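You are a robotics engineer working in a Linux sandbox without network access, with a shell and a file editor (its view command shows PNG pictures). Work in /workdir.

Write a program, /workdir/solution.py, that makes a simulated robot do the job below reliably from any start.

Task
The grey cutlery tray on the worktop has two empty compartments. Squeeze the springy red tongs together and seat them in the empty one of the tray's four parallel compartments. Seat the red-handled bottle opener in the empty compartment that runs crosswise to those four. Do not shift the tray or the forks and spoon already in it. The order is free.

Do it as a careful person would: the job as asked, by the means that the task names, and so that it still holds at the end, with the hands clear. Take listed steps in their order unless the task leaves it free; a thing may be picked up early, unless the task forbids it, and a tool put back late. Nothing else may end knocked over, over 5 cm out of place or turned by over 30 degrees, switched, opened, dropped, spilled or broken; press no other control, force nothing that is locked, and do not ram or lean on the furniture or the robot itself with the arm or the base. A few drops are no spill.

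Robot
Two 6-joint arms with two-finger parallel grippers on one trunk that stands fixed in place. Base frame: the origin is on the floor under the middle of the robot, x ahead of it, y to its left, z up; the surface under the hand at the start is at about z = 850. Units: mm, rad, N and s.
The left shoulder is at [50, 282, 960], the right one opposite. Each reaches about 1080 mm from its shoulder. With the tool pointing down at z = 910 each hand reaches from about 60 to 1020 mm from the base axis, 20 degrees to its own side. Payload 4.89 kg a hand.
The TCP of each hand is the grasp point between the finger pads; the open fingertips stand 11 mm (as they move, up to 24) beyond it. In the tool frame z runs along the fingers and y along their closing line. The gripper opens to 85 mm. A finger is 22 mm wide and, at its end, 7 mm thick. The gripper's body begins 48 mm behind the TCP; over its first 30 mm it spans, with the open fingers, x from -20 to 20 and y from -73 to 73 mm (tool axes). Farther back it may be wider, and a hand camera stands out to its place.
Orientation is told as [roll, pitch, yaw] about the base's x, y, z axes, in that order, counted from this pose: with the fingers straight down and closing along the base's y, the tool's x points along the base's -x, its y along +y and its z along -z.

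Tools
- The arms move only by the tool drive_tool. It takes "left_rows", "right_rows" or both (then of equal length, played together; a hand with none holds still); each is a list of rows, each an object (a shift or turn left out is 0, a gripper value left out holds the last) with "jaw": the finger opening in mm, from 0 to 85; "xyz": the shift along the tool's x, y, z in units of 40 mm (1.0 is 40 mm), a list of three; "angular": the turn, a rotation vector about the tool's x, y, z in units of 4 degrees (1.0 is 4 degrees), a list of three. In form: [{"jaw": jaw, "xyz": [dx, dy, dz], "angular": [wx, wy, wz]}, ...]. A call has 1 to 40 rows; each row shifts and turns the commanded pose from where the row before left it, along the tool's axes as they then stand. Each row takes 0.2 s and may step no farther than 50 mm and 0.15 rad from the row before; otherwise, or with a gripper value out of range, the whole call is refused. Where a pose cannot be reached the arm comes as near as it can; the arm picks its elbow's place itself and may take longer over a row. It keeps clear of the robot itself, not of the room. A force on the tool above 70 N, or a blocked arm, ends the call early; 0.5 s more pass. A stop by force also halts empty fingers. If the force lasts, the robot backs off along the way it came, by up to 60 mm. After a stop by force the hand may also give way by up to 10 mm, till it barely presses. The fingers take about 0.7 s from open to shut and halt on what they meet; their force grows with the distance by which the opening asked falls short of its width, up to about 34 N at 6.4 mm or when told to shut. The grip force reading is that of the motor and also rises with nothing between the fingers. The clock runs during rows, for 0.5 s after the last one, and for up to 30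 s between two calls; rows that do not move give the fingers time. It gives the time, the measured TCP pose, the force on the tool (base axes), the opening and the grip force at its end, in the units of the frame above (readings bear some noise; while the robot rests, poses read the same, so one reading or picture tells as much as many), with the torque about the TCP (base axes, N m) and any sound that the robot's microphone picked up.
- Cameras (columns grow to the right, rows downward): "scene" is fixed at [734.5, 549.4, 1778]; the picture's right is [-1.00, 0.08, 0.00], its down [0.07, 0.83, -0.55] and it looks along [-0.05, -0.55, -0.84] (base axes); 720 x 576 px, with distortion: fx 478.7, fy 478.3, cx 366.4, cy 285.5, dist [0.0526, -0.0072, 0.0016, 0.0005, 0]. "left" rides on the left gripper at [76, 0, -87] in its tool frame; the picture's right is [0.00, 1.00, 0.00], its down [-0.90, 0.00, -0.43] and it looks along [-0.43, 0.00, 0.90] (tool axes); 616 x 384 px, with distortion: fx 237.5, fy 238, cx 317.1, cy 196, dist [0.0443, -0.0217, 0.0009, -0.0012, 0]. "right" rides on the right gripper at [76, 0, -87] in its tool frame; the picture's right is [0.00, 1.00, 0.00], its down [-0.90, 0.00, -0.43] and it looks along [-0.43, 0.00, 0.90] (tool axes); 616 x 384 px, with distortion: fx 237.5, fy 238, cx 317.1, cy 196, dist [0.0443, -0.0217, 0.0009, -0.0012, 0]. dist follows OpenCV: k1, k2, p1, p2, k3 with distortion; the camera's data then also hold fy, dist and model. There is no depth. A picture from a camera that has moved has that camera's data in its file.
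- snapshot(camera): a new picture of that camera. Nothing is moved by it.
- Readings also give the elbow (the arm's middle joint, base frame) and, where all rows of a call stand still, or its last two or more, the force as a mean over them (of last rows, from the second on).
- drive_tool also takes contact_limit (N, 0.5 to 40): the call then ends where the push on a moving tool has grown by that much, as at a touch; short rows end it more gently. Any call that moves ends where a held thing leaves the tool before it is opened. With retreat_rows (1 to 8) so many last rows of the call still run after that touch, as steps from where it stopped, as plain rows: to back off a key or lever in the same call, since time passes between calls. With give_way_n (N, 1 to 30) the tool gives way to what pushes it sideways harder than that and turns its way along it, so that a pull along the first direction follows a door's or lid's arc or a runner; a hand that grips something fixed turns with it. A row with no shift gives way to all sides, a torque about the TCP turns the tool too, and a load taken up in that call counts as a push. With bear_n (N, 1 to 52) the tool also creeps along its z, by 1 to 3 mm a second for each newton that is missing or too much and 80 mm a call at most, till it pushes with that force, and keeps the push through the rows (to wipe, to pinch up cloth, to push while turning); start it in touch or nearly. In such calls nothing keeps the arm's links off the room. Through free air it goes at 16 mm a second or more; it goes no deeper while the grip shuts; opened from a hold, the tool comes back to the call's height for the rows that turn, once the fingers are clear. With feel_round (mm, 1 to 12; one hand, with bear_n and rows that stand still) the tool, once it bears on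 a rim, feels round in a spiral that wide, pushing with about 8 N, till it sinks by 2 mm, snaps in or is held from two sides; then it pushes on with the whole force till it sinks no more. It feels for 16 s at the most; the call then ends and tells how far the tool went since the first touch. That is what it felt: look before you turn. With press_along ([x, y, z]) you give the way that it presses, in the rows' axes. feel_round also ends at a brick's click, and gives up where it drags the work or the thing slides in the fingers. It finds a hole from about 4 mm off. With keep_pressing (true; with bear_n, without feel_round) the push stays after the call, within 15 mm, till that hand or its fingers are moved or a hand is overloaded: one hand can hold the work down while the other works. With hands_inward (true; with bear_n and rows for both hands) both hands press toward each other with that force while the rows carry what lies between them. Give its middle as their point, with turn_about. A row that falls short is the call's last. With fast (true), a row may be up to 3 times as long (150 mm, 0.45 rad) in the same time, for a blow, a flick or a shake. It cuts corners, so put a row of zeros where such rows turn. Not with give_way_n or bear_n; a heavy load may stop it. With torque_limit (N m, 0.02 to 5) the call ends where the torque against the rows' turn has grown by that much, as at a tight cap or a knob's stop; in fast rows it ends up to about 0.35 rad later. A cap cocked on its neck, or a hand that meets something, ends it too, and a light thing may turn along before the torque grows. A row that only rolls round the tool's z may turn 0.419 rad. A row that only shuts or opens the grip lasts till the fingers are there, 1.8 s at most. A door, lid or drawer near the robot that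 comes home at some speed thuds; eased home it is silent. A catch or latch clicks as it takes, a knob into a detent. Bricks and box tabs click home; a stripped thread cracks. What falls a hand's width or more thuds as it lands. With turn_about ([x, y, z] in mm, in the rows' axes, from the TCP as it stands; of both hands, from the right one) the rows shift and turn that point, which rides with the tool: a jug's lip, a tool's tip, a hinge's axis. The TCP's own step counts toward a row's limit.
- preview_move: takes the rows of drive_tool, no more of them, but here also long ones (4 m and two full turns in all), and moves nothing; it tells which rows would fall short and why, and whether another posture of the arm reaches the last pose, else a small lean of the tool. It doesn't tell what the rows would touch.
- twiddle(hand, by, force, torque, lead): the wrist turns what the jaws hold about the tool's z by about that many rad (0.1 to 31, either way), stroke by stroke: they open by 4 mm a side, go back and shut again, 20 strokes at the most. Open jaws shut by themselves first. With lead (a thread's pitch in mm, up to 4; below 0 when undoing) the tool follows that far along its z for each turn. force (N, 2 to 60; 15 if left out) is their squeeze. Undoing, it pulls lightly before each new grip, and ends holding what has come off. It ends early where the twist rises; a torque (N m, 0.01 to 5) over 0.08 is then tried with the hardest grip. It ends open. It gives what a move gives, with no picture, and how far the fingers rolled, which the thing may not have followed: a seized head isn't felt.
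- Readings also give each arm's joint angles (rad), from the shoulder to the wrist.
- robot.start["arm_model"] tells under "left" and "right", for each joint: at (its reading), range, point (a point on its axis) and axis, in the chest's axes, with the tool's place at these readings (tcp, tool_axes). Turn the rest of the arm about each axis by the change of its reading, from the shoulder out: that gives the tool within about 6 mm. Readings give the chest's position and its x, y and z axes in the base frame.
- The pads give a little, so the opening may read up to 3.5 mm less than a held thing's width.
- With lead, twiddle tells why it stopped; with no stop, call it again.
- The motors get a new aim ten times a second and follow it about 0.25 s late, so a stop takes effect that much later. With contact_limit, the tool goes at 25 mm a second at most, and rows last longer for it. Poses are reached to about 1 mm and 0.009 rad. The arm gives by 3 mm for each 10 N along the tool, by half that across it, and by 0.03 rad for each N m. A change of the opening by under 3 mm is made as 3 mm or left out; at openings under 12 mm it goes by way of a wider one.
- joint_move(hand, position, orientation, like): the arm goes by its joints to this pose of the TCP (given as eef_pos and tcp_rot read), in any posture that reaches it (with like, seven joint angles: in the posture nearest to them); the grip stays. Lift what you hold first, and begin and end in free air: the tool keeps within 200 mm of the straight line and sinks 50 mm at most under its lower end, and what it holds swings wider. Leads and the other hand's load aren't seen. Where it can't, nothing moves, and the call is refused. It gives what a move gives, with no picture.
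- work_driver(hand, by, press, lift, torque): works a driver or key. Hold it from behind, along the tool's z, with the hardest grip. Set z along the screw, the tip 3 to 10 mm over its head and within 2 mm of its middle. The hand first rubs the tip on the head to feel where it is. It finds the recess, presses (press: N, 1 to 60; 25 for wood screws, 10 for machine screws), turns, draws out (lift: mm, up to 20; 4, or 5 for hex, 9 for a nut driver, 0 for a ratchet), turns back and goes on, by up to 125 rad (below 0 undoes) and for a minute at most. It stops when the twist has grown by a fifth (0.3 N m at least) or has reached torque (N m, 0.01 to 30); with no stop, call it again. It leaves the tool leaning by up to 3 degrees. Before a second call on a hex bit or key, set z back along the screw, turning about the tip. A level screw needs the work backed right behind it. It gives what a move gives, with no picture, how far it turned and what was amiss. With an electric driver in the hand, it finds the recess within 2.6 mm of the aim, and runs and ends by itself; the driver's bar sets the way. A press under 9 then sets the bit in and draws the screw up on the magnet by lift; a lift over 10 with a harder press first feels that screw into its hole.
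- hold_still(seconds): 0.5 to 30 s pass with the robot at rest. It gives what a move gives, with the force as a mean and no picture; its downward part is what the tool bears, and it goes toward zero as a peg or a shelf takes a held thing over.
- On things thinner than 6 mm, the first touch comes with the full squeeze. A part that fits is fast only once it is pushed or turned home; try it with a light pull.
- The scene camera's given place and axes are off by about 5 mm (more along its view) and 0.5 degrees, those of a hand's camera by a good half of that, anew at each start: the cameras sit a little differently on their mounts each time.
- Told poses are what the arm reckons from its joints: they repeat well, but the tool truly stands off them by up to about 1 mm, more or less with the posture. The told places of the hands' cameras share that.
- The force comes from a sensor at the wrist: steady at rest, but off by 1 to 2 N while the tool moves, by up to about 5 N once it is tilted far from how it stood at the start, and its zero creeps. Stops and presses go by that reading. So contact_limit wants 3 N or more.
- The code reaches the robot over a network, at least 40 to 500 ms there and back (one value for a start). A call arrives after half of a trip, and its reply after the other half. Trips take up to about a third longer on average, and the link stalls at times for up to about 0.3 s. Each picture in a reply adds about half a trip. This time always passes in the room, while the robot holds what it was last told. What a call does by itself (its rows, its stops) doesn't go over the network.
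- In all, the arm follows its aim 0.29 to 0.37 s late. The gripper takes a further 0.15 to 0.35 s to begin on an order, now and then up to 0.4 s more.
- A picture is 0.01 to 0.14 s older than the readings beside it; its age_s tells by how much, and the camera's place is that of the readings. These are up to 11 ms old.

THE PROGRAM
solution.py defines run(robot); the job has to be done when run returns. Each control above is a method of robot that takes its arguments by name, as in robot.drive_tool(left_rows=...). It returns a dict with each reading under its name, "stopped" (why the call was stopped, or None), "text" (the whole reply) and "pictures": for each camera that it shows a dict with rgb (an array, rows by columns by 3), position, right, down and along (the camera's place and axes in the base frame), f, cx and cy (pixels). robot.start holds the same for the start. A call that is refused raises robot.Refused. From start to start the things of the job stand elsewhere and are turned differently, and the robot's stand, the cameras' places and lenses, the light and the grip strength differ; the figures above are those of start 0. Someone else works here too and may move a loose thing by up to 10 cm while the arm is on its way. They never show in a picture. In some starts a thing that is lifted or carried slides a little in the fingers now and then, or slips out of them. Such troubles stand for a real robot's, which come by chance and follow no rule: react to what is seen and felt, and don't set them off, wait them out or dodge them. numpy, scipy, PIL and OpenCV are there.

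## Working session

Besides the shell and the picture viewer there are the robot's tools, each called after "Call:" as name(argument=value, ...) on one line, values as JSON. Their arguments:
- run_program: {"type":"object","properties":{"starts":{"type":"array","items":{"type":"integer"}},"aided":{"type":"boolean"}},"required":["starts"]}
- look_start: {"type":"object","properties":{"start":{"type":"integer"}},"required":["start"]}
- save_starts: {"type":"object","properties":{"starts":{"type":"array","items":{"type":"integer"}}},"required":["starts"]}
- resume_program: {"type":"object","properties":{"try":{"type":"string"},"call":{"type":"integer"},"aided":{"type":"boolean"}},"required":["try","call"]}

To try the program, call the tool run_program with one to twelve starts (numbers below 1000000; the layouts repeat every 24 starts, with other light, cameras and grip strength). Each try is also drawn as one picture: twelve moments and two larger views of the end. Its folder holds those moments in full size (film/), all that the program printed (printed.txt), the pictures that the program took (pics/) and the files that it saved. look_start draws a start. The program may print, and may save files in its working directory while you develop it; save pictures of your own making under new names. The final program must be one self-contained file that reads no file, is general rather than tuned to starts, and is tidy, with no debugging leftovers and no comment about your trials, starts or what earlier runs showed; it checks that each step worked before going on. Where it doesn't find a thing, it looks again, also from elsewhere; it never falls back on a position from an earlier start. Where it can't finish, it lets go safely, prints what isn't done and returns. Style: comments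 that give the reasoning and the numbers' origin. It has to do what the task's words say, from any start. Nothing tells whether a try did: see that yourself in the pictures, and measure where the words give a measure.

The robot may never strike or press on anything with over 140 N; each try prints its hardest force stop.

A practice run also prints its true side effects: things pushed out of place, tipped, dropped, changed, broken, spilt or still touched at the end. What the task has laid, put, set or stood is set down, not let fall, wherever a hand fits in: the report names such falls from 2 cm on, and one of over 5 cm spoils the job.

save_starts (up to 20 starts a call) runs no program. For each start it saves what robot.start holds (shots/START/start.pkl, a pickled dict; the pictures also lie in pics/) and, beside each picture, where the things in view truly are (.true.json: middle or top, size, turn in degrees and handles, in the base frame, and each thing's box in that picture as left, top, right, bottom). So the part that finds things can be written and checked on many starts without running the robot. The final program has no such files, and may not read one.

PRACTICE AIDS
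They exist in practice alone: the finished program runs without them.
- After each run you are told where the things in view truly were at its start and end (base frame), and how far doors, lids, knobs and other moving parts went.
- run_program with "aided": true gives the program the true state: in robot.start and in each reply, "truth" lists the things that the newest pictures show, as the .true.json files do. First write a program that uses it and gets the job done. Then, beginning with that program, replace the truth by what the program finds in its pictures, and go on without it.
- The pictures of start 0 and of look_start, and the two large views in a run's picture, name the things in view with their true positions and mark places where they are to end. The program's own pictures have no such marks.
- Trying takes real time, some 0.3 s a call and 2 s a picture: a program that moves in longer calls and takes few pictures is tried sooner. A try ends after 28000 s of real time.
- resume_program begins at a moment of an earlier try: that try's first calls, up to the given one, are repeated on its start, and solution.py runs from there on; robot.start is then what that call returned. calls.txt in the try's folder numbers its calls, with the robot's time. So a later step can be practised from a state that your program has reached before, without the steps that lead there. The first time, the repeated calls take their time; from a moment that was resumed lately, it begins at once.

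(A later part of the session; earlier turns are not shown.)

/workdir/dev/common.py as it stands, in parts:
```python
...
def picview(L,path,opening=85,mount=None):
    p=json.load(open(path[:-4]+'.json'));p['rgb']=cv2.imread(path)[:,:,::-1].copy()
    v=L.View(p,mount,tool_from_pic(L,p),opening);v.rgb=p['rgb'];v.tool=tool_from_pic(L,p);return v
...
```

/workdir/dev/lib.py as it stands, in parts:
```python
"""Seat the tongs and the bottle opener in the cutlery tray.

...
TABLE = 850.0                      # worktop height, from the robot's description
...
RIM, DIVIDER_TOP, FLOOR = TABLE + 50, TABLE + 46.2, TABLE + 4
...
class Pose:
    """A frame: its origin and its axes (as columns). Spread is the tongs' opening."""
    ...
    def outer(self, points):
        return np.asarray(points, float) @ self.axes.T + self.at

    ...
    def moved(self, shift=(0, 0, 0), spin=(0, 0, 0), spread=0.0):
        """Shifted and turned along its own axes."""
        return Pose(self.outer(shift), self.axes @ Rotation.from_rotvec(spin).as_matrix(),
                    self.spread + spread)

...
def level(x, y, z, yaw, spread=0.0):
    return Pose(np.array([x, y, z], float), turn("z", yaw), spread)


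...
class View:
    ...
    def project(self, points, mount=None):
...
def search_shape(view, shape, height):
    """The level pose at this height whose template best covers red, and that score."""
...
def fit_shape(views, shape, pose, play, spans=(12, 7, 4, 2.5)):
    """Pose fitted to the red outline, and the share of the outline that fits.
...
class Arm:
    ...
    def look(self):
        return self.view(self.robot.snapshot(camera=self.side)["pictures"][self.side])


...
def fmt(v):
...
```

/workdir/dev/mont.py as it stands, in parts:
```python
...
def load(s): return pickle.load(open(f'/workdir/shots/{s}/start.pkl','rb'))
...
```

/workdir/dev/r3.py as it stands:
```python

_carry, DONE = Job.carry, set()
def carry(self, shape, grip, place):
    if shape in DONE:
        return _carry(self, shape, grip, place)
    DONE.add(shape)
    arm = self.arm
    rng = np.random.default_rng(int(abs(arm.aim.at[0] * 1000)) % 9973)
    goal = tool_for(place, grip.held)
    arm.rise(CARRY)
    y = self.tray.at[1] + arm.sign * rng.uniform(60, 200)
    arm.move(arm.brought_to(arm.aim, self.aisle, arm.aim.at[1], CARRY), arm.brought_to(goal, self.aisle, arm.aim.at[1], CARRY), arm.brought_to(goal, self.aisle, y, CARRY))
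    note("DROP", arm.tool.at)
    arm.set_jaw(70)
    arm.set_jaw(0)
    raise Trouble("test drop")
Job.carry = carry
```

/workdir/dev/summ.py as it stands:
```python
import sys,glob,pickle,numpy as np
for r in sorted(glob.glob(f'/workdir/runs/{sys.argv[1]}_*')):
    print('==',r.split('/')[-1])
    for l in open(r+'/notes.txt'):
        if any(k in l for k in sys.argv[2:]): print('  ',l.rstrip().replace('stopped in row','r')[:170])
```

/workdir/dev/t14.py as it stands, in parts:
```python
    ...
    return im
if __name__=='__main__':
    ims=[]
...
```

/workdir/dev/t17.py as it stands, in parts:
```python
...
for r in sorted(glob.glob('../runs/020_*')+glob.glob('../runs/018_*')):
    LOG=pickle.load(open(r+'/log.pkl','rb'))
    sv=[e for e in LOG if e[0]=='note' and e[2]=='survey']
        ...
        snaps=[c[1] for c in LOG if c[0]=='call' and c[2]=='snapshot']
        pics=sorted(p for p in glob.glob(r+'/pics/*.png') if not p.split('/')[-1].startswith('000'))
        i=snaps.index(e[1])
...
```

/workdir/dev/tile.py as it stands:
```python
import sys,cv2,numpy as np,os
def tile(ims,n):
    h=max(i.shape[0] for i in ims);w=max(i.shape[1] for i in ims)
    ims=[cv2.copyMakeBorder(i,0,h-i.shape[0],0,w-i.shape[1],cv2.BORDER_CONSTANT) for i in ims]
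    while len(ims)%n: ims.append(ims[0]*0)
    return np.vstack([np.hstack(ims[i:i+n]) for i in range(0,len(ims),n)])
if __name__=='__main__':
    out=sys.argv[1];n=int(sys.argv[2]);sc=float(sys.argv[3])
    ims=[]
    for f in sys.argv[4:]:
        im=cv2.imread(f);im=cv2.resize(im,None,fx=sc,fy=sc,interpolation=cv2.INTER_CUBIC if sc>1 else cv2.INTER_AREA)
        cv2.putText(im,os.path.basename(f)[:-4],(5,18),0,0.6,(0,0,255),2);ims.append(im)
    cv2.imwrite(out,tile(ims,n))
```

```bash
cd /workdir; sed -n 1,48p runs/023_start0/notes.txt | cut -c1-190; echo; sed -n 1,32p runs/023_start1/notes.txt | cut -c1-190
```

```text
8 t18 survey right [773.7 -31.9] 79.13 3 628.68 [1.3 1.0 -1.8] [0.173 -0.024 0.004]
14 t32 sight ton [683.1 -507.8 865.0][0.0 0.0 111.7] 1.00 T[622.0, -396.0, 865.0] 111.0 0
14 t32 tray 3 True [773.2 -31.2] 79.06 773.00 -32.00 875.00
14 t32 plan right 98.00 [92.7 0.0 17.3][180.0 -17.2 0.0] 54 room 26.42 [102.0 93.0 869.0][0.0 0.0 -90.0]s-0.033
17 t42 confirm [-0.344 0.409] -0.10
19 t48 confirm [0.417 -0.340] 0.01
20 t52 jaw 0 12.80 34.00 [-0.2 0.5 2.8]
23 t64 DROP [627.9 -105.0 1019.8]
25 t69 jaw 0 0.00 27.30 [-0.7 -0.2 0.9]
25 t69 TROUBLE put_in_tray test drop
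33 t84 sight ton [489.7 -55.1 912.7][-0.3 0.4 -25.7]s-0.001 0.98 T[609.0, -97.0, 909.0] -26.0 0
39 t97 sight ton [489.6 -54.9 913.4][0.5 0.5 -25.7]s-0.001 0.99 T[609.0, -97.0, 909.0] -26.0 0
39 t97 tray 3 True [773.8 -31.3] 79.13 773.00 -32.00 875.00
39 t97 plan right 98.00 [92.2 -2.8 18.5][-171.0 -17.0 -2.6] 54 room 8.62 [102.0 93.0 869.0][0.0 0.0 -90.0]s-0.033
42 t108 confirm [0.487 -0.458] -0.01
44 t114 confirm [5.3 -0.8] 0.02
45 t117 jaw 0 26.00 33.00 [-1.6 -2.6 3.2]
47 t119 held -4.00 33.00 0.96 T[598.0, -103.0, 982.0] -28.0 34
49 t122 held 1.50 -5.50 0.68 T[644.0, -104.0, 1063.0] -34.0 56
51 t126 tray 1 False [773.8 -31.3] 79.13 789.00 35.00 875.00
51 t126 TROUBLE put_in_tray the tray was no longer where seen
52 t126 held 1.00 -6.00 0.67 T[827.0, 44.0, 1044.0] -32.0 55
54 t135 held 0.25 -6.00 0.66 T[613.0, 60.0, 1043.0] 142.0 56
56 t144 stop 14 [648.7 -423.4 1016.9] stopped in row 22 (right hand): the forc [-0.3 -0.4 -1.8]
57 t146 lay_down 
71 t173 survey right [789.5 35.7] 62.97 3 639.49 [0.8 0.4 -2.0] [0.247 -0.099 -0.011]
77 t187 sight ton [719.9 -595.0 865.0][0.0 0.0 111.9] 0.99 T[658.0, -483.0, 865.0] 112.0 0
83 t200 sight ton [719.4 -594.6 865.0][0.0 0.0 111.9] 0.99 T[658.0, -483.0, 865.0] 112.0 0
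83 t200 tray 3 False [789.5 35.7] 62.97 789.00 35.00 875.00
83 t200 plan right 98.00 [98.0 6.2 20.2][162.8 0.0 0.0] 54 room 11.39 None
86 t211 confirm [0.328 -0.289] 0.07
88 t218 confirm [-0.294 0.366] -0.07
89 t220 jaw 0 12.80 33.20 [-1.7 0.1 4.7]
91 t222 held -2.25 -1.00 1.00 T[675.0, -476.0, 1000.0] 104.0 17
93 t225 held -2.25 1.00 1.00 T[636.0, -478.0, 1000.0] 95.0 0
96 t238 lay_down 
104 t253 sight ton [685.7 -506.3 865.0][0.0 0.0 112.3] 0.99 T[624.0, -395.0, 865.0] 112.0 0
104 t253 tray 3 True [788.4 37.2] 62.94 789.00 35.00 875.00
112 t275 survey left [789.3 36.1] 62.95 3 639.29 [1.0 -3.0 1.0] [0.099 -0.023 0.003]
118 t289 sight bot [626.0 357.1 861.5][0.0 0.0 -98.8] 0.98 T[625.0, 356.0, 862.0] -98.0 0
118 t289 tray 3 True [790.3 35.7] 62.85 789.00 35.00 875.00
118 t289 plan left -10.00 [-10.0 0.0 16.4][180.0 0.0 0.0] 37 room 59.92 [0.0 138.0 865.5][0.0 0.0 180.0]
121 t302 confirm [-2.2 -0.4] 0.14
123 t308 confirm [-1.1 0.0] -0.05
124 t310 jaw 0 20.80 33.80 [-0.7 -0.1 1.3]
126 t315 DROP [639.4 225.6 1020.8]
128 t319 jaw 0 0.00 27.50 [-0.7 -0.3 0.4]
128 t319 TROUBLE put_in_tray test drop

8 t18 survey right [611.5 -34.7] 86.59 3 576.49 [-0.7 1.2 -1.8] [0.039 0.033 0.010]
14 t31 sight ton [573.2 -265.0 865.0][0.000 0.000 0.003] 0.98 T[698.0, -251.0, 865.0] 0.0 0
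14 t31 tray 3 True [612.0 -34.9] 86.57 610.00 -35.00 875.00
14 t31 plan right 98.00 [92.7 0.0 17.3][180.0 -17.2 0.0] 54 room 24.87 [102.0 93.0 869.0][0.0 0.0 -90.0]s-0.033
18 t49 confirm [-0.425 -0.263] 0.00
20 t55 confirm [0.7 -0.4] -0.01
21 t58 jaw 0 12.80 20.80 [0.2 1.2 2.2]
23 t63 DROP [577.0 -148.4 1019.3]
25 t68 jaw 0 0.00 16.10 [-0.500 0.300 0.200]
25 t68 TROUBLE put_in_tray test drop
33 t83 sight ton [435.9 -124.3 923.4][-26.3 8.9 -10.6]s-0.003 0.99 T[558.0, -135.0, 897.0] -11.0 28
39 t97 sight ton [435.8 -124.1 923.0][-26.4 8.9 -10.6]s-0.003 0.98 T[558.0, -135.0, 897.0] -11.0 28
39 t97 tray 3 True [611.9 -34.7] 86.59 610.00 -35.00 875.00
39 t97 plan right 98.00 [92.2 -2.8 18.5][-171.0 -17.0 -2.6] 54 room 9.17 [102.0 93.0 869.0][0.0 0.0 -90.0]s-0.033
42 t109 confirm [-0.068 -0.310] -0.20
44 t116 confirm [0.7 -0.1] 0.12
45 t118 jaw 0 26.20 20.30 [-1.5 -1.9 7.1]
47 t120 held -0.25 29.00 0.98 T[551.0, -151.0, 979.0] -26.0 40
49 t123 held 0.00 39.00 0.95 T[602.0, -143.0, 1056.0] -18.0 38
51 t126 tray 1 False [611.9 -34.7] 86.59 588.00 -38.00 875.00
51 t126 TROUBLE put_in_tray the tray was no longer where seen
52 t126 held 0.50 38.50 0.95 T[683.0, 65.0, 1080.0] -4.0 38
54 t133 held -2.00 38.50 0.97 T[553.0, 53.0, 1079.0] -158.0 38
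57 t152 stop 14 [736.5 -266.1 885.5] stopped in row 23 (right hand): the forc [-0.2 -0.4 1.3]
58 t154 lay_down 
66 t170 survey right [589.3 -37.2] 72.66 3 579.29 [-0.6 1.3 -1.7] [0.007 0.031 0.001]
72 t184 sight ton [831.0 -263.4 865.0][0.0 0.0 -178.9] 0.98 T[703.0, -281.0, 865.0] -179.0 0
72 t184 tray 3 True [589.4 -37.3] 72.70 588.00 -38.00 875.00
72 t184 plan right 98.00 [92.7 0.0 17.3][180.0 -17.2 0.0] 54 room 9.38 [102.0 -159.0 869.0][0.0 0.0 90.0]s-0.033
75 t196 confirm [0.5 -0.3] 0.04
77 t203 confirm [-0.3 -0.5] 0.06
78 t206 jaw 0 12.80 19.60 [-0.2 0.8 2.7]
```

View /workdir/runs/023_start0/film.png

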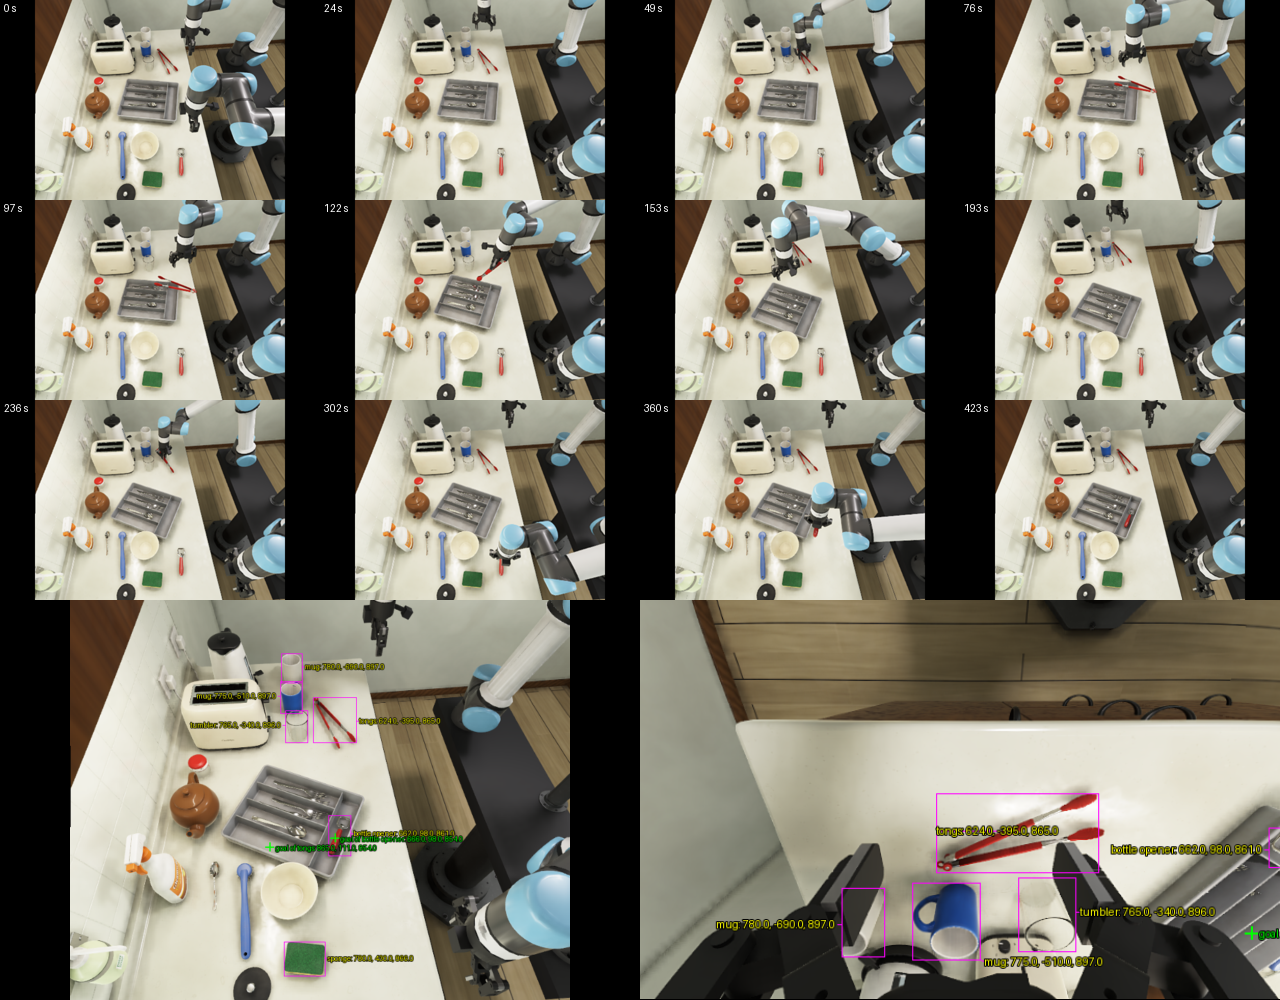

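```bash
cd /workdir; grep -v " tray " runs/023_start15/notes.txt | sed -n 5,44p | cut -c1-170; python dev/summ.py 023 DROP sight "jaw 0" | awk '/==/{print;next} /DROP/{n=3} n>0{print;n--}' | head -50
```

```text
19 t55 confirm [1.9 -0.4] 0.05
20 t58 jaw 0 12.80 31.20 [-0.2 -0.4 3.7]
22 t64 DROP [575.0 -159.2 1020.2]
24 t70 jaw 0 0.00 25.30 [0.8 0.7 -0.8]
24 t70 TROUBLE put_in_tray test drop
32 t87 sight ton [1019.7 -214.7 919.9][-30.0 27.6 -2.7]s-0.046 0.30 T[634.0, -179.0, 858.0] 178.0 90
38 t103 sight ton [763.9 -184.6 860.2][66.8 17.3 165.0]s0.445 0.54 T[634.0, -179.0, 858.0] 178.0 90
44 t118 sight ton [762.6 -184.3 861.8][18.0 -9.9 177.4]s-0.161 0.36 T[634.0, -179.0, 858.0] 178.0 90
50 t134 sight ton [757.5 -184.1 860.4][-59.6 -20.3 176.5]s-0.117 0.78 T[634.0, -179.0, 858.0] 178.0 90
56 t150 sight ton [1022.7 -196.2 902.1][45.3 11.1 11.4]s0.129 0.20 T[634.0, -179.0, 858.0] 178.0 90
62 t166 sight ton [762.9 -182.4 856.2][90.8 -6.8 178.4]s-0.003 0.77 T[634.0, -179.0, 858.0] 178.0 90
68 t182 sight ton [763.3 -183.8 860.2][9.7 -11.6 177.4]s-0.166 0.28 T[634.0, -179.0, 858.0] 178.0 90
76 t205 survey left [711.6 -19.5] -90.22 3 581.62 [-0.6 -1.4 -0.2] [0.036 -0.098 -0.063]
82 t220 sight ton [641.8 348.9 864.9][41.3 3.0 170.2]s-0.155 0.49 T[634.0, -179.0, 858.0] 178.0 90
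88 t234 sight ton [666.9 -148.1 1003.3][-0.2 0.2 -173.2]s-0.131 0.00 T[634.0, -179.0, 858.0] 178.0 90
95 t253 sight ton [777.9 -175.4 847.2][-54.9 -15.7 -170.9]s-0.051 0.69 T[634.0, -179.0, 858.0] 178.0 90
101 t268 sight ton [762.2 -184.8 858.4][7.1 -13.3 176.3]s-0.163 0.26 T[634.0, -179.0, 858.0] 178.0 90
108 t289 sight ton [641.3 351.3 871.1][-24.9 7.1 171.5]s-0.154 0.49 T[634.0, -179.0, 858.0] 178.0 90
114 t304 sight ton [666.9 -148.1 1003.3][-0.2 0.2 -173.2]s-0.131 0.00 T[634.0, -179.0, 858.0] 178.0 90
120 t318 sight bot [561.6 362.5 861.5][0.0 0.0 170.2] 1.00 T[560.0, 363.0, 862.0] 170.0 0
120 t318 plan left -10.00 [-10.0 0.0 16.4][180.0 0.0 0.0] 37 room 74.81 [-30.0 138.0 865.5][0.0 0.0 0.0]
123 t330 confirm [-1.6 0.0] -0.04
125 t337 confirm [-1.6 -0.6] -0.20
126 t340 jaw 0 20.80 30.50 [-0.2 -0.4 0.8]
128 t348 DROP [580.5 120.8 1020.5]
130 t353 jaw 0 0.00 25.10 [-0.200 -0.300 0.000]
130 t353 TROUBLE put_in_tray test drop
138 t368 sight bot [565.6 249.8 861.5][0.0 0.0 98.7] 0.95 T[563.0, 250.0, 857.0] 100.0 161
144 t381 sight bot [564.7 249.9 861.5][0.0 0.0 98.9] 0.99 T[563.0, 250.0, 857.0] 100.0 161
144 t381 plan left -10.00 [-10.0 0.0 16.4][180.0 0.0 0.0] 37 room 63.84 [-54.0 138.0 865.5][0.0 0.0 180.0]
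147 t396 confirm [-1.8 -0.2] -0.17
149 t403 confirm [-1.9 -0.3] -0.03
150 t406 jaw 0 20.80 30.70 [-0.5 -0.2 1.1]
157 t428 lowered dz 1.85 [711.5 -18.9] -90.15
158 t430 jaw 29 29.60 0.00 [-0.200 -0.400 0.500]
167 t449 sight bot [850.5 35.0 861.5][0.0 0.0 91.3] 0.96 T[847.0, 36.0, 861.0] 91.0 161
167 t449 seated [-54.8 138.9 861.5][0.0 0.0 -178.5]
174 t469 sight ton [1032.3 -219.1 908.0][-10.5 27.7 1.3]s-0.007 0.54 T[634.0, -179.0, 858.0] 178.0 90
180 t486 sight ton [740.7 -183.4 871.9][-1.7 -8.7 177.5]s-0.105 0.34 T[634.0, -179.0, 858.0] 178.0 90
186 t504 sight ton [763.9 -183.9 856.7][62.3 -14.4 178.4]s-0.165 0.72 T[634.0, -179.0, 858.0] 178.0 90
== 023_start0
   23 t64 DROP [627.9 -105.0 1019.8]
   25 t69 jaw 0 0.00 27.30 [-0.7 -0.2 0.9]
   33 t84 sight ton [489.7 -55.1 912.7][-0.3 0.4 -25.7]s-0.001 0.98 T[609.0, -97.0, 909.0] -26.0 0
   126 t315 DROP [639.4 225.6 1020.8]
   128 t319 jaw 0 0.00 27.50 [-0.7 -0.3 0.4]
   136 t333 sight bot [612.7 209.3 861.5][0.0 0.0 -127.1] 0.99 T[612.0, 208.0, 857.0] -127.0 173
== 023_start1
   23 t63 DROP [577.0 -148.4 1019.3]
   25 t68 jaw 0 0.00 16.10 [-0.500 0.300 0.200]
   33 t83 sight ton [435.9 -124.3 923.4][-26.3 8.9 -10.6]s-0.003 0.99 T[558.0, -135.0, 897.0] -11.0 28
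   122 t316 DROP [577.6 137.2 1021.8]
   124 t321 jaw 0 0.00 17.10 [-0.100 0.100 0.200]
   132 t335 sight bot [572.2 96.4 908.3][-0.1 5.3 -94.2] 0.98 T[571.0, 96.0, 911.0] -94.0 0
== 023_start15
   22 t64 DROP [575.0 -159.2 1020.2]
   24 t70 jaw 0 0.00 25.30 [0.8 0.7 -0.8]
   32 t87 sight ton [1019.7 -214.7 919.9][-30.0 27.6 -2.7]s-0.046 0.30 T[634.0, -179.0, 858.0] 178.0 90
   128 t348 DROP [580.5 120.8 1020.5]
   130 t353 jaw 0 0.00 25.10 [-0.200 -0.300 0.000]
   138 t368 sight bot [565.6 249.8 861.5][0.0 0.0 98.7] 0.95 T[563.0, 250.0, 857.0] 100.0 161
== 023_start3
   43 t116 DROP [577.8 -192.1 1019.8]
   45 t121 jaw 0 0.00 22.50 [1.1 -0.9 0.7]
   53 t137 sight ton [438.2 -122.3 924.8][13.1 11.2 -28.0]s-0.001 0.98 T[554.0, -169.0, 903.0] -28.0 18
   109 t289 DROP [576.3 89.6 1020.1]
   111 t294 jaw 0 0.00 19.20 [0.400 0.500 -0.200]
   119 t308 sight bot [575.5 76.5 905.0][1.0 -19.7 -65.5] 0.95 T[573.0, 75.0, 907.0] -68.0 44
== 023_start6
   22 t66 DROP [576.0 -170.4 1020.4]
   24 t71 jaw 0 0.00 18.50 [0.100 0.100 0.200]
   32 t89 sight ton [738.0 -157.9 874.2][-0.8 -12.2 -173.3]s-0.002 0.95 T[616.0, -186.0, 898.0] -173.0 13
   131 t382 DROP [579.2 97.8 1020.1]
   133 t387 jaw 0 0.00 16.40 [-0.9 -0.4 -0.9]
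   141 t403 sight bot [599.0 100.7 892.1][-1.0 -38.0 -65.0] 0.97 T[602.0, 100.0, 894.0] -61.0 47
== 023_start9
   22 t74 DROP [524.0 -74.8 1020.1]
   24 t79 jaw 0 0.00 31.20 [-1.2 -0.2 -0.4]
   32 t96 sight ton [665.9 -95.2 872.9][1.1 -12.1 175.4]s-0.002 0.97 T[541.0, -99.0, 899.0] 175.0 13
   110 t330 DROP [524.1 183.8 1020.0]
   112 t335 jaw 0 0.00 29.00 [0.0 0.9 -0.5]
   120 t352 sight bot [514.0 205.6 894.2][2.5 -41.2 -88.7] 0.98 T[513.0, 201.0, 894.0] -91.0 59
```

View /workdir/runs/023_start15/film.png

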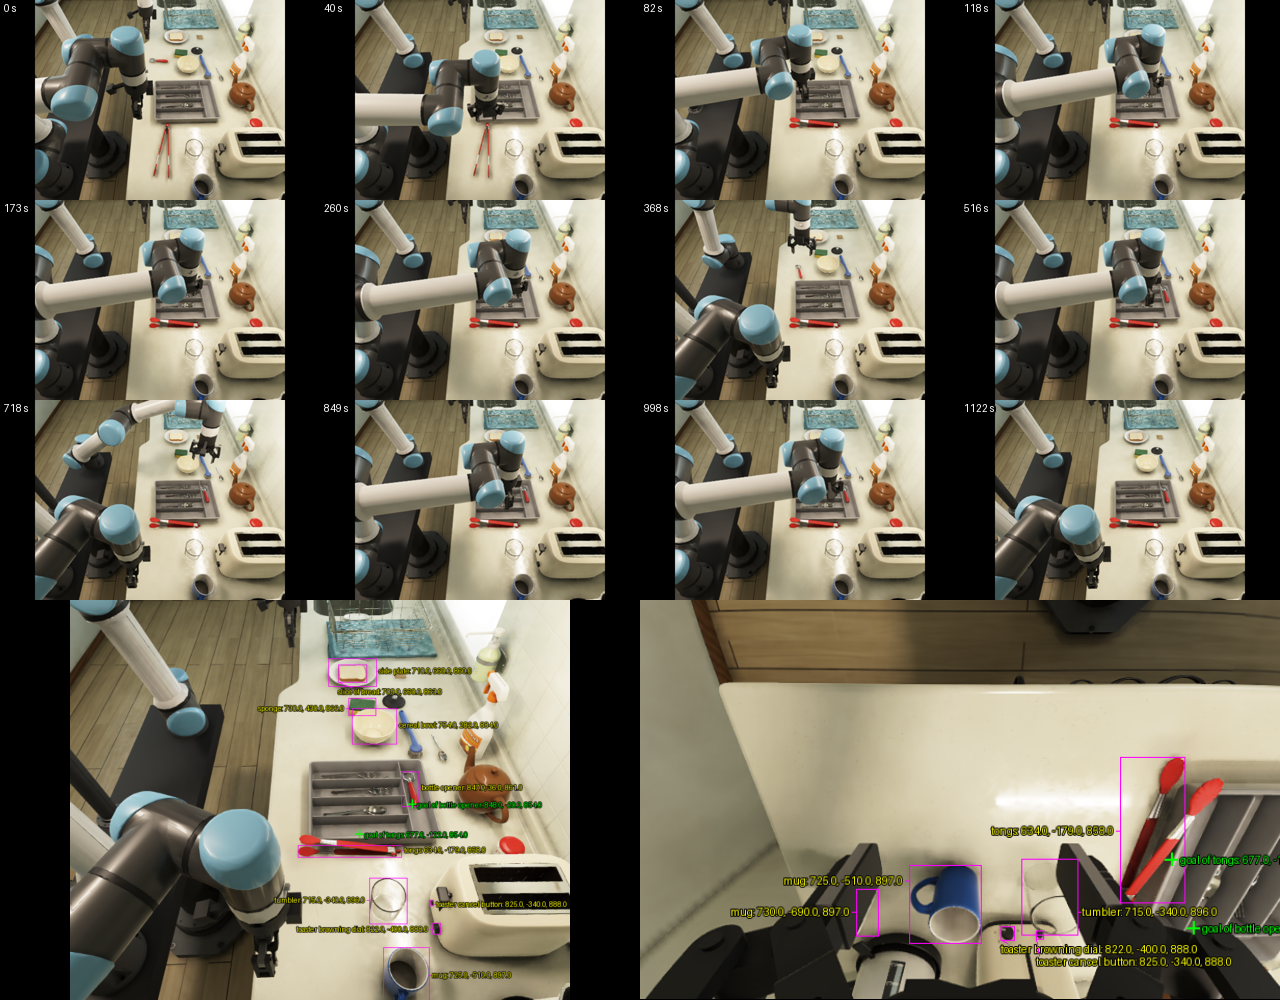

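```bash
cd /workdir; for f in runs/0{12,13,14,15,16,17,18,20,22}_*/notes.txt; do awk -v f=$(basename $(dirname $f)) '/jaw 0/{t=substr($2,2)} /held t|the held/ && !/TROUBLE/{w=1; s=$0; dt=substr($2,2)-t} w&&/sight/{print f, "dt", dt, substr(s,1,50), "->", $4, $(NF-4),$(NF-3),$(NF-2),$(NF-1),$NF; w=0}' $f; done 2>/dev/null; grep -l "held thing" runs/0*/printed.txt | tr '\n' ' '; ls runs/023_start15/pics | grep png | sed -n 55,75p | tr '\n' ' '
```

```text
017_start5 dt 1 70 t180 stop None [570.3 432.6 1020.2] stopped in  -> bot T[549.0, 401.0, 861.0] -125.0 18
017_start5 dt 8 89 t224 stop None [474.7 329.4 1021.8] stopped in  -> bot T[500.0, 339.0, 857.0] -29.0 161
018_start5 dt 5 111 t289 stop None [474.4 409.1 1020.5] stopped in -> bot T[471.0, 383.0, 862.0] -74.0 0
020_start28 dt 5 24 t64 stop None [551.6 -371.3 1044.9] stopped in  -> ton T[549.0, -392.0, 865.0] -45.0 0
020_start32 dt 5 23 t64 stop None [682.2 -361.9 1022.7] stopped in  -> ton T[604.0, -388.0, 865.0] -84.0 0
020_start36 dt 6 71 t184 stop None [541.0 232.1 1020.2] stopped in  -> bot T[516.0, 222.0, 861.0] -124.0 18
020_start36 dt 2 86 t224 stop None [523.6 230.3 1019.9] stopped in  -> bot T[632.0, 189.0, 862.0] -74.0 0
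020_start37 dt 8 83 t243 stop None [488.7 286.8 1020.6] stopped in  -> bot T[451.0, 291.0, 862.0] 165.0 0
022_start45 dt 2 83 t201 stop None [417.5 433.8 995.0] stopped in r -> bot T[429.0, 441.0, 861.0] 107.0 18
022_start46 dt 2 89 t232 stop None [599.9 284.4 1020.4] stopped in  -> bot T[526.0, 306.0, 861.0] -150.0 18
022_start46 dt 1 110 t280 stop None [537.7 311.3 1019.1] stopped in -> bot T[523.0, 301.0, 861.0] -157.0 18
runs/014_start29/printed.txt runs/014_start5/printed.txt runs/017_start5/printed.txt runs/018_start5/printed.txt runs/020_start28/printed.txt runs/020_start32/printed.txt runs/020_start36/printed.txt runs/020_start37/printed.txt runs/022_start45/printed.txt runs/022_start46/printed.txt 149_left.png 151_left.png 155_left.png 157_left.png 167_left.png 169_left.png 172_left.png 174_left.png 176_left.png 178_left.png 182_left.png 184_left.png 190_left.png 200_left.png 202_left.png 204_left.png 208_right.png 210_right.png 212_right.png 214_right.png 216_right.png 
```

```bash
cd /workdir/dev
cat > t18.py <<'E'
import sys,glob,re
import lib as L
from lib import *
from common import picview
def sightings(r,name):
    LOG=pickle.load(open(r+'/log.pkl','rb'))
    snaps=[c[1] for c in LOG if c[0]=='call' and c[2]=='snapshot']
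    pics=sorted(p for p in glob.glob(r+'/pics/*.png') if not p.split('/')[-1].startswith('000'))
    for e in LOG:
        if e[0]=='note' and e[2]=='sight' and e[3]['shape']==name and e[3]['pose']:
            i=snaps.index(e[1])
            T=[c for c in LOG if c[0]=='call' and c[1]==e[1]][0][3].get('truth',[])
            T=[t for t in T if t['name']==name] or [e[3]['truth'].get(name)]
            yield e[1],[picview(L,p,85,e[3]['mount']) for p in pics[i-2:i+1]],Pose(*e[3]['pose']),T[0]
if __name__=='__main__':
  ims=[]
  for r in sorted(glob.glob('../runs/023_*')+glob.glob('../runs/022_*')+['../runs/020_start36']):
    for n,V,p,T in sightings(r,'bottle opener'):
        q,sh=fit_shape(V,Opener,p,(10,10,20,0,0.2,0.1,0))
        print(r[8:],n,T['centre'][2],T['tilt'],'fit z %.1f'%q.at[2],'tail z %.1f'%q.outer((-38,0,0))[2],'pitch %.1f'%np.degrees(np.arcsin(-q.axes[2,0])),'%.2f'%sh)
        if T['tilt']>150 or (len(ims)<4 and r.endswith('46')):
            ims.append(np.hstack([cv2.remap(v.rgb,v.project(p.outer(np.stack(np.meshgrid(np.arange(-80,85,.5),np.arange(-35,35,.5),[0.]),-1)[:,:,0])).astype(np.float32),None,cv2.INTER_CUBIC) for v in V]))
            cv2.putText(ims[-1],str(T['tilt']),(5,20),0,0.6,(0,0,255),2)
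  cv2.imwrite('m0.png',np.vstack(ims)[...,::-1])
E
python t18.py | paste - -
```

```text
020_start36 63 862.0 0 fit z 857.7 tail z 860.8 pitch 4.6 1.00	020_start36 79 861.0 18 fit z 859.0 tail z 861.5 pitch 3.8 1.00
020_start36 94 862.0 0 fit z 857.5 tail z 863.1 pitch 8.5 1.00	020_start36 100 862.0 0 fit z 858.7 tail z 862.2 pitch 5.2 1.00
020_start36 123 866.0 0 fit z 865.7 tail z 868.3 pitch 3.9 1.00	022_start40 57 862.0 0 fit z 857.9 tail z 860.8 pitch 4.3 1.00
022_start40 80 866.0 0 fit z 864.6 tail z 869.2 pitch 7.0 1.00	022_start43 77 862.0 0 fit z 859.3 tail z 863.7 pitch 6.5 1.00
022_start43 100 866.0 0 fit z 863.6 tail z 867.3 pitch 5.5 0.99	022_start44 57 862.0 0 fit z 859.6 tail z 861.9 pitch 3.4 1.00
022_start44 80 866.0 0 fit z 862.9 tail z 865.9 pitch 4.5 1.00	022_start45 76 862.0 0 fit z 857.7 tail z 861.6 pitch 6.0 1.00
022_start45 91 861.0 18 fit z 858.1 tail z 862.3 pitch 6.3 0.99	022_start45 114 865.0 18 fit z 865.2 tail z 867.1 pitch 3.0 1.00
022_start46 82 862.0 0 fit z 858.1 tail z 861.7 pitch 5.4 1.00	022_start46 97 861.0 18 fit z 857.0 tail z 860.8 pitch 5.7 1.00
022_start46 103 861.0 18 fit z 859.4 tail z 862.1 pitch 4.0 1.00	022_start46 118 861.0 18 fit z 859.6 tail z 862.5 pitch 4.3 1.00
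022_start46 141 865.0 18 fit z 863.3 tail z 866.8 pitch 5.3 1.00	022_start47 76 862.0 0 fit z 856.2 tail z 861.7 pitch 8.2 1.00
022_start47 99 866.0 0 fit z 865.0 tail z 866.2 pitch 1.8 0.99	023_start0 118 862.0 0 fit z 859.8 tail z 863.4 pitch 5.4 1.00
023_start0 136 857.0 173 fit z 859.2 tail z 862.1 pitch 4.5 1.00	023_start0 159 861.0 161 fit z 863.9 tail z 867.6 pitch 5.5 1.00
023_start1 114 862.0 0 fit z 858.1 tail z 861.8 pitch 5.6 1.00	023_start1 132 911.0 0 fit z 908.3 tail z 911.9 pitch 5.3 0.98
023_start1 155 866.0 0 fit z 864.6 tail z 868.3 pitch 5.7 1.00	023_start15 120 862.0 0 fit z 859.5 tail z 862.0 pitch 3.9 1.00
023_start15 138 857.0 161 fit z 858.0 tail z 863.2 pitch 7.8 1.00	023_start15 144 857.0 161 fit z 860.4 tail z 863.4 pitch 4.6 1.00
023_start15 167 861.0 161 fit z 869.0 tail z 869.7 pitch 1.1 1.00	023_start3 101 862.0 0 fit z 858.0 tail z 861.6 pitch 5.5 1.00
023_start3 119 907.0 44 fit z 905.1 tail z 892.1 pitch -19.9 0.95	023_start3 143 865.0 18 fit z 862.5 tail z 865.6 pitch 4.7 1.00
023_start6 123 862.0 0 fit z 857.9 tail z 861.0 pitch 4.8 1.00	023_start6 141 894.0 47 fit z 892.1 tail z 868.6 pitch -38.1 0.97
023_start6 165 866.0 0 fit z 865.4 tail z 867.8 pitch 3.5 1.00	023_start9 102 862.0 0 fit z 858.7 tail z 861.0 pitch 3.5 1.00
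023_start9 120 894.0 59 fit z 894.3 tail z 869.2 pitch -41.3 0.98	023_start9 143 865.0 18 fit z 863.7 tail z 867.2 pitch 5.3 1.00
```

View /workdir/dev/m0.png

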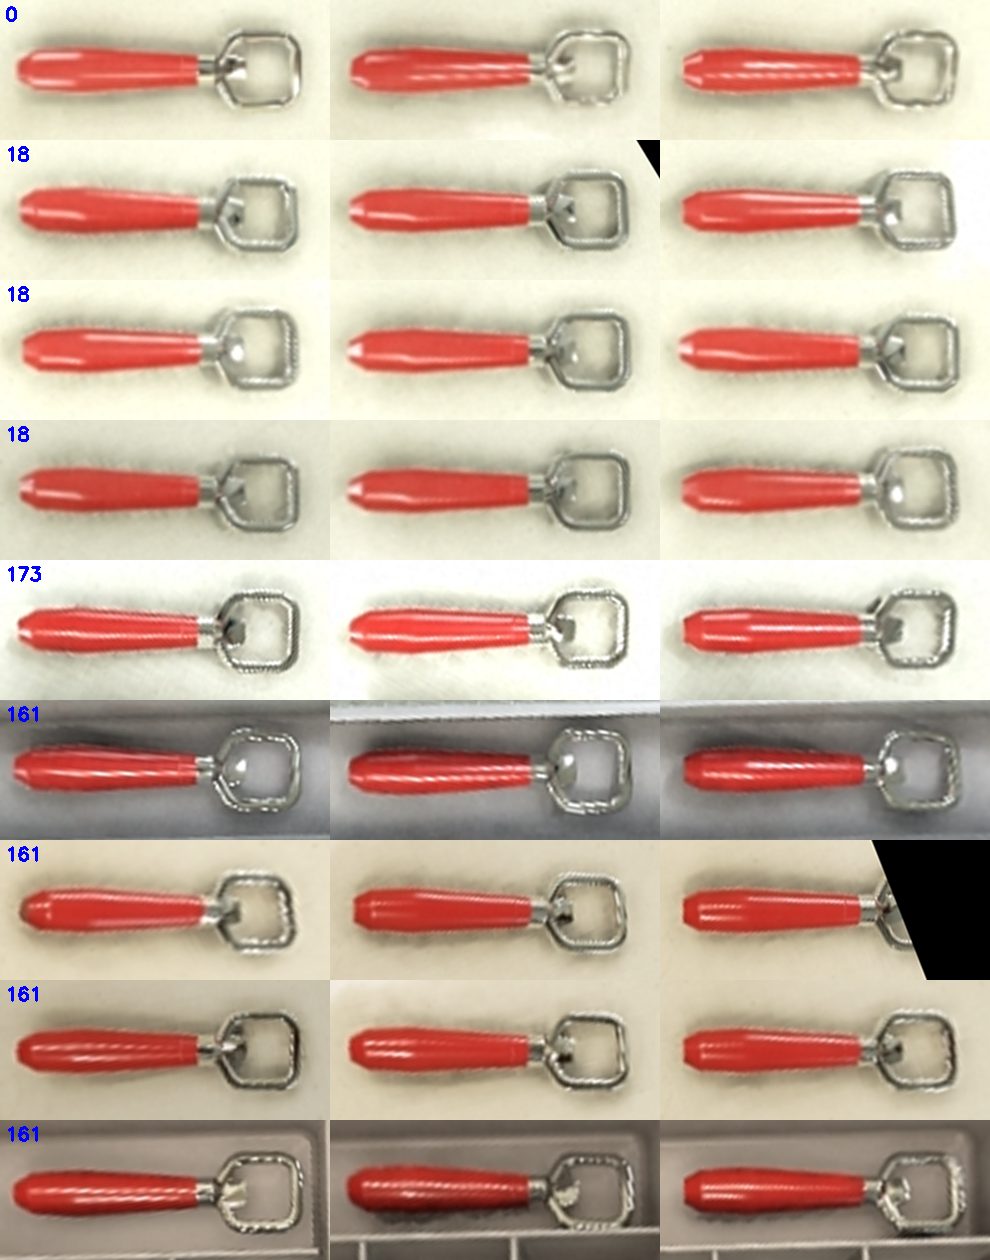

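```bash
cd /workdir/dev; cp -r /workdir/dev /workdir/dev_bak4
cat > t19.py <<'E'
from t18 import *
import time
for n,V,p,T in list(sightings('../runs/023_start15','tongs'))[1:12]:
    t=time.time()
    G=[]
    for v in V:
        for g in (TABLE,RIM-10):
            q,sc=search_shape(v,Tongs,g+15)
            if q is not None: G.append((sc,q))
    out=[]
    for sc,q in G:
        s=level(*q.at[:2],TABLE+8,q.yaw).moved(spin=(0,-0.113,0)).moved(spin=(np.pi/2,0,0))
        r,sh=fit_shape(V,Tongs,s,(10,10,20,0.2,0.2,0.1,0.02))
        out.append((sh,sc,r,q))
    out.sort(key=lambda o:-o[0])
    print(n,fmt(V[1].origin),[f'{o[0]:.2f}/{o[1]:.2f}' for o in out],fmt(out[0][2]) if out else '', '%.1f'%(time.time()-t))
E
python t19.py
```

```text
32 [495.5 -177.4 1206.6] ['0.44/0.35', '0.20/0.37', '0.15/0.45', '0.00/0.40', '0.00/0.46', '0.00/0.36'] [591.8 -177.8 899.7][84.4 11.4 -2.5]s-0.094 3.9
38 [508.7 -288.6 1207.0] ['0.91/0.44', '0.86/0.44', '0.39/0.40', '0.19/0.40', '0.13/0.45', '0.10/0.41'] [760.1 -185.4 868.6][111.8 -11.1 177.3]s-0.126 4.4
44 [598.5 -175.1 1206.5] ['0.88/0.37', '0.77/0.43', '0.57/0.34', '0.10/0.43', '0.10/0.37', '0.09/0.38'] [763.2 -184.2 861.1][110.5 -12.2 178.0]s-0.110 4.3
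50 [542.7 -52.8 1206.9] ['0.66/0.49', '0.39/0.48', '0.20/0.48', '0.17/0.45', '0.09/0.46', '0.05/0.45'] [762.0 -188.1 858.8][129.5 -14.1 176.9]s-0.116 4.5
56 [590.1 -191.5 1206.2] ['0.26/0.32', '0.15/0.36', '0.14/0.46', '0.13/0.39', '0.11/0.45', '0.06/0.37'] [1056.6 -213.7 888.7][81.4 30.1 2.8]s-0.030 4.5
62 [535.7 -315.8 1206.4] ['0.88/0.49', '0.85/0.53', '0.78/0.46', '0.53/0.48', '0.21/0.44', '0.20/0.42'] [762.2 -184.8 865.2][111.1 -12.7 177.8]s-0.116 4.7
68 [590.8 -192.7 1206.5] ['0.76/0.37', '0.44/0.34', '0.12/0.40', '0.10/0.44', '0.09/0.48', '0.07/0.38'] [764.6 -184.4 865.5][94.6 -9.9 178.0]s-0.086 4.8
82 [536.1 279.7 1208.1] ['0.50/0.35', '0.49/0.30', '0.39/0.29', '0.34/0.31', '0.00/0.35', '0.00/0.34'] [643.2 348.8 864.3][125.6 2.4 170.3]s-0.163 4.1
88 [470.4 353.2 1207.4] ['0.11/0.23', '0.00/0.31', '0.00/0.30', '0.00/0.36', '0.00/0.47', '0.00/0.26'] [551.1 369.9 872.5][91.8 -2.9 -13.5]s0.002 2.9
95 [544.7 -533.3 1206.6] ['0.40/0.52', '0.27/0.55', '0.06/0.55', '0.00/0.48'] [752.7 -215.0 870.2][121.7 22.0 163.3]s-0.003 2.8
101 [608.8 -201.6 1206.8] ['0.79/0.37', '0.79/0.40', '0.25/0.43', '0.12/0.42', '0.09/0.43', '0.08/0.33'] [763.8 -184.6 865.4][94.4 -7.3 178.1]s-0.046 4.5
```

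```bash
cd /workdir/dev; ls; cat build.sh; wc -l p*.py
```

```text
base.py
build.sh
calls.py
calls2.py
cam.py
common.py
corr3.npy
final.py
lib.py
lib2.py
list.py
m0.png
m1.png
m2.png
mont.py
mount3.npy
notes.txt
old_p4.py
old_p5.py
old_p6.py
old_p9.py
p1_head.py
p2_view.py
p3_tray.py
p4_shapes.py
p4b_relief.py
p5_arm.py
p6_job.py
p9_dev.py
r1.py
r2.py
r3.py
summ.py
t1.py
t10.py
t11.py
t12.py
t13.py
t14.py
t15.py
t16.py
t17.py
t18.py
t19.py
t2.py
t3.py
t4.py
t5.py
t6.py
t7.py
t8.py
t9.py
tile.py
x1.py
x2.py
x3.py
cd /workdir/dev
cat p1_head.py p2_view.py p3_tray.py p4_shapes.py p4b_relief.py p5_arm.py p6_job.py > final.py
cat final.py p9_dev.py > lib.py
if [ "$1" = final ]; then cp final.py ../solution.py; else cp lib.py ../solution.py; fi
   90 p1_head.py
  114 p2_view.py
  167 p3_tray.py
  223 p4_shapes.py
   72 p4b_relief.py
  130 p5_arm.py
  390 p6_job.py
   97 p9_dev.py
 1283 total
```

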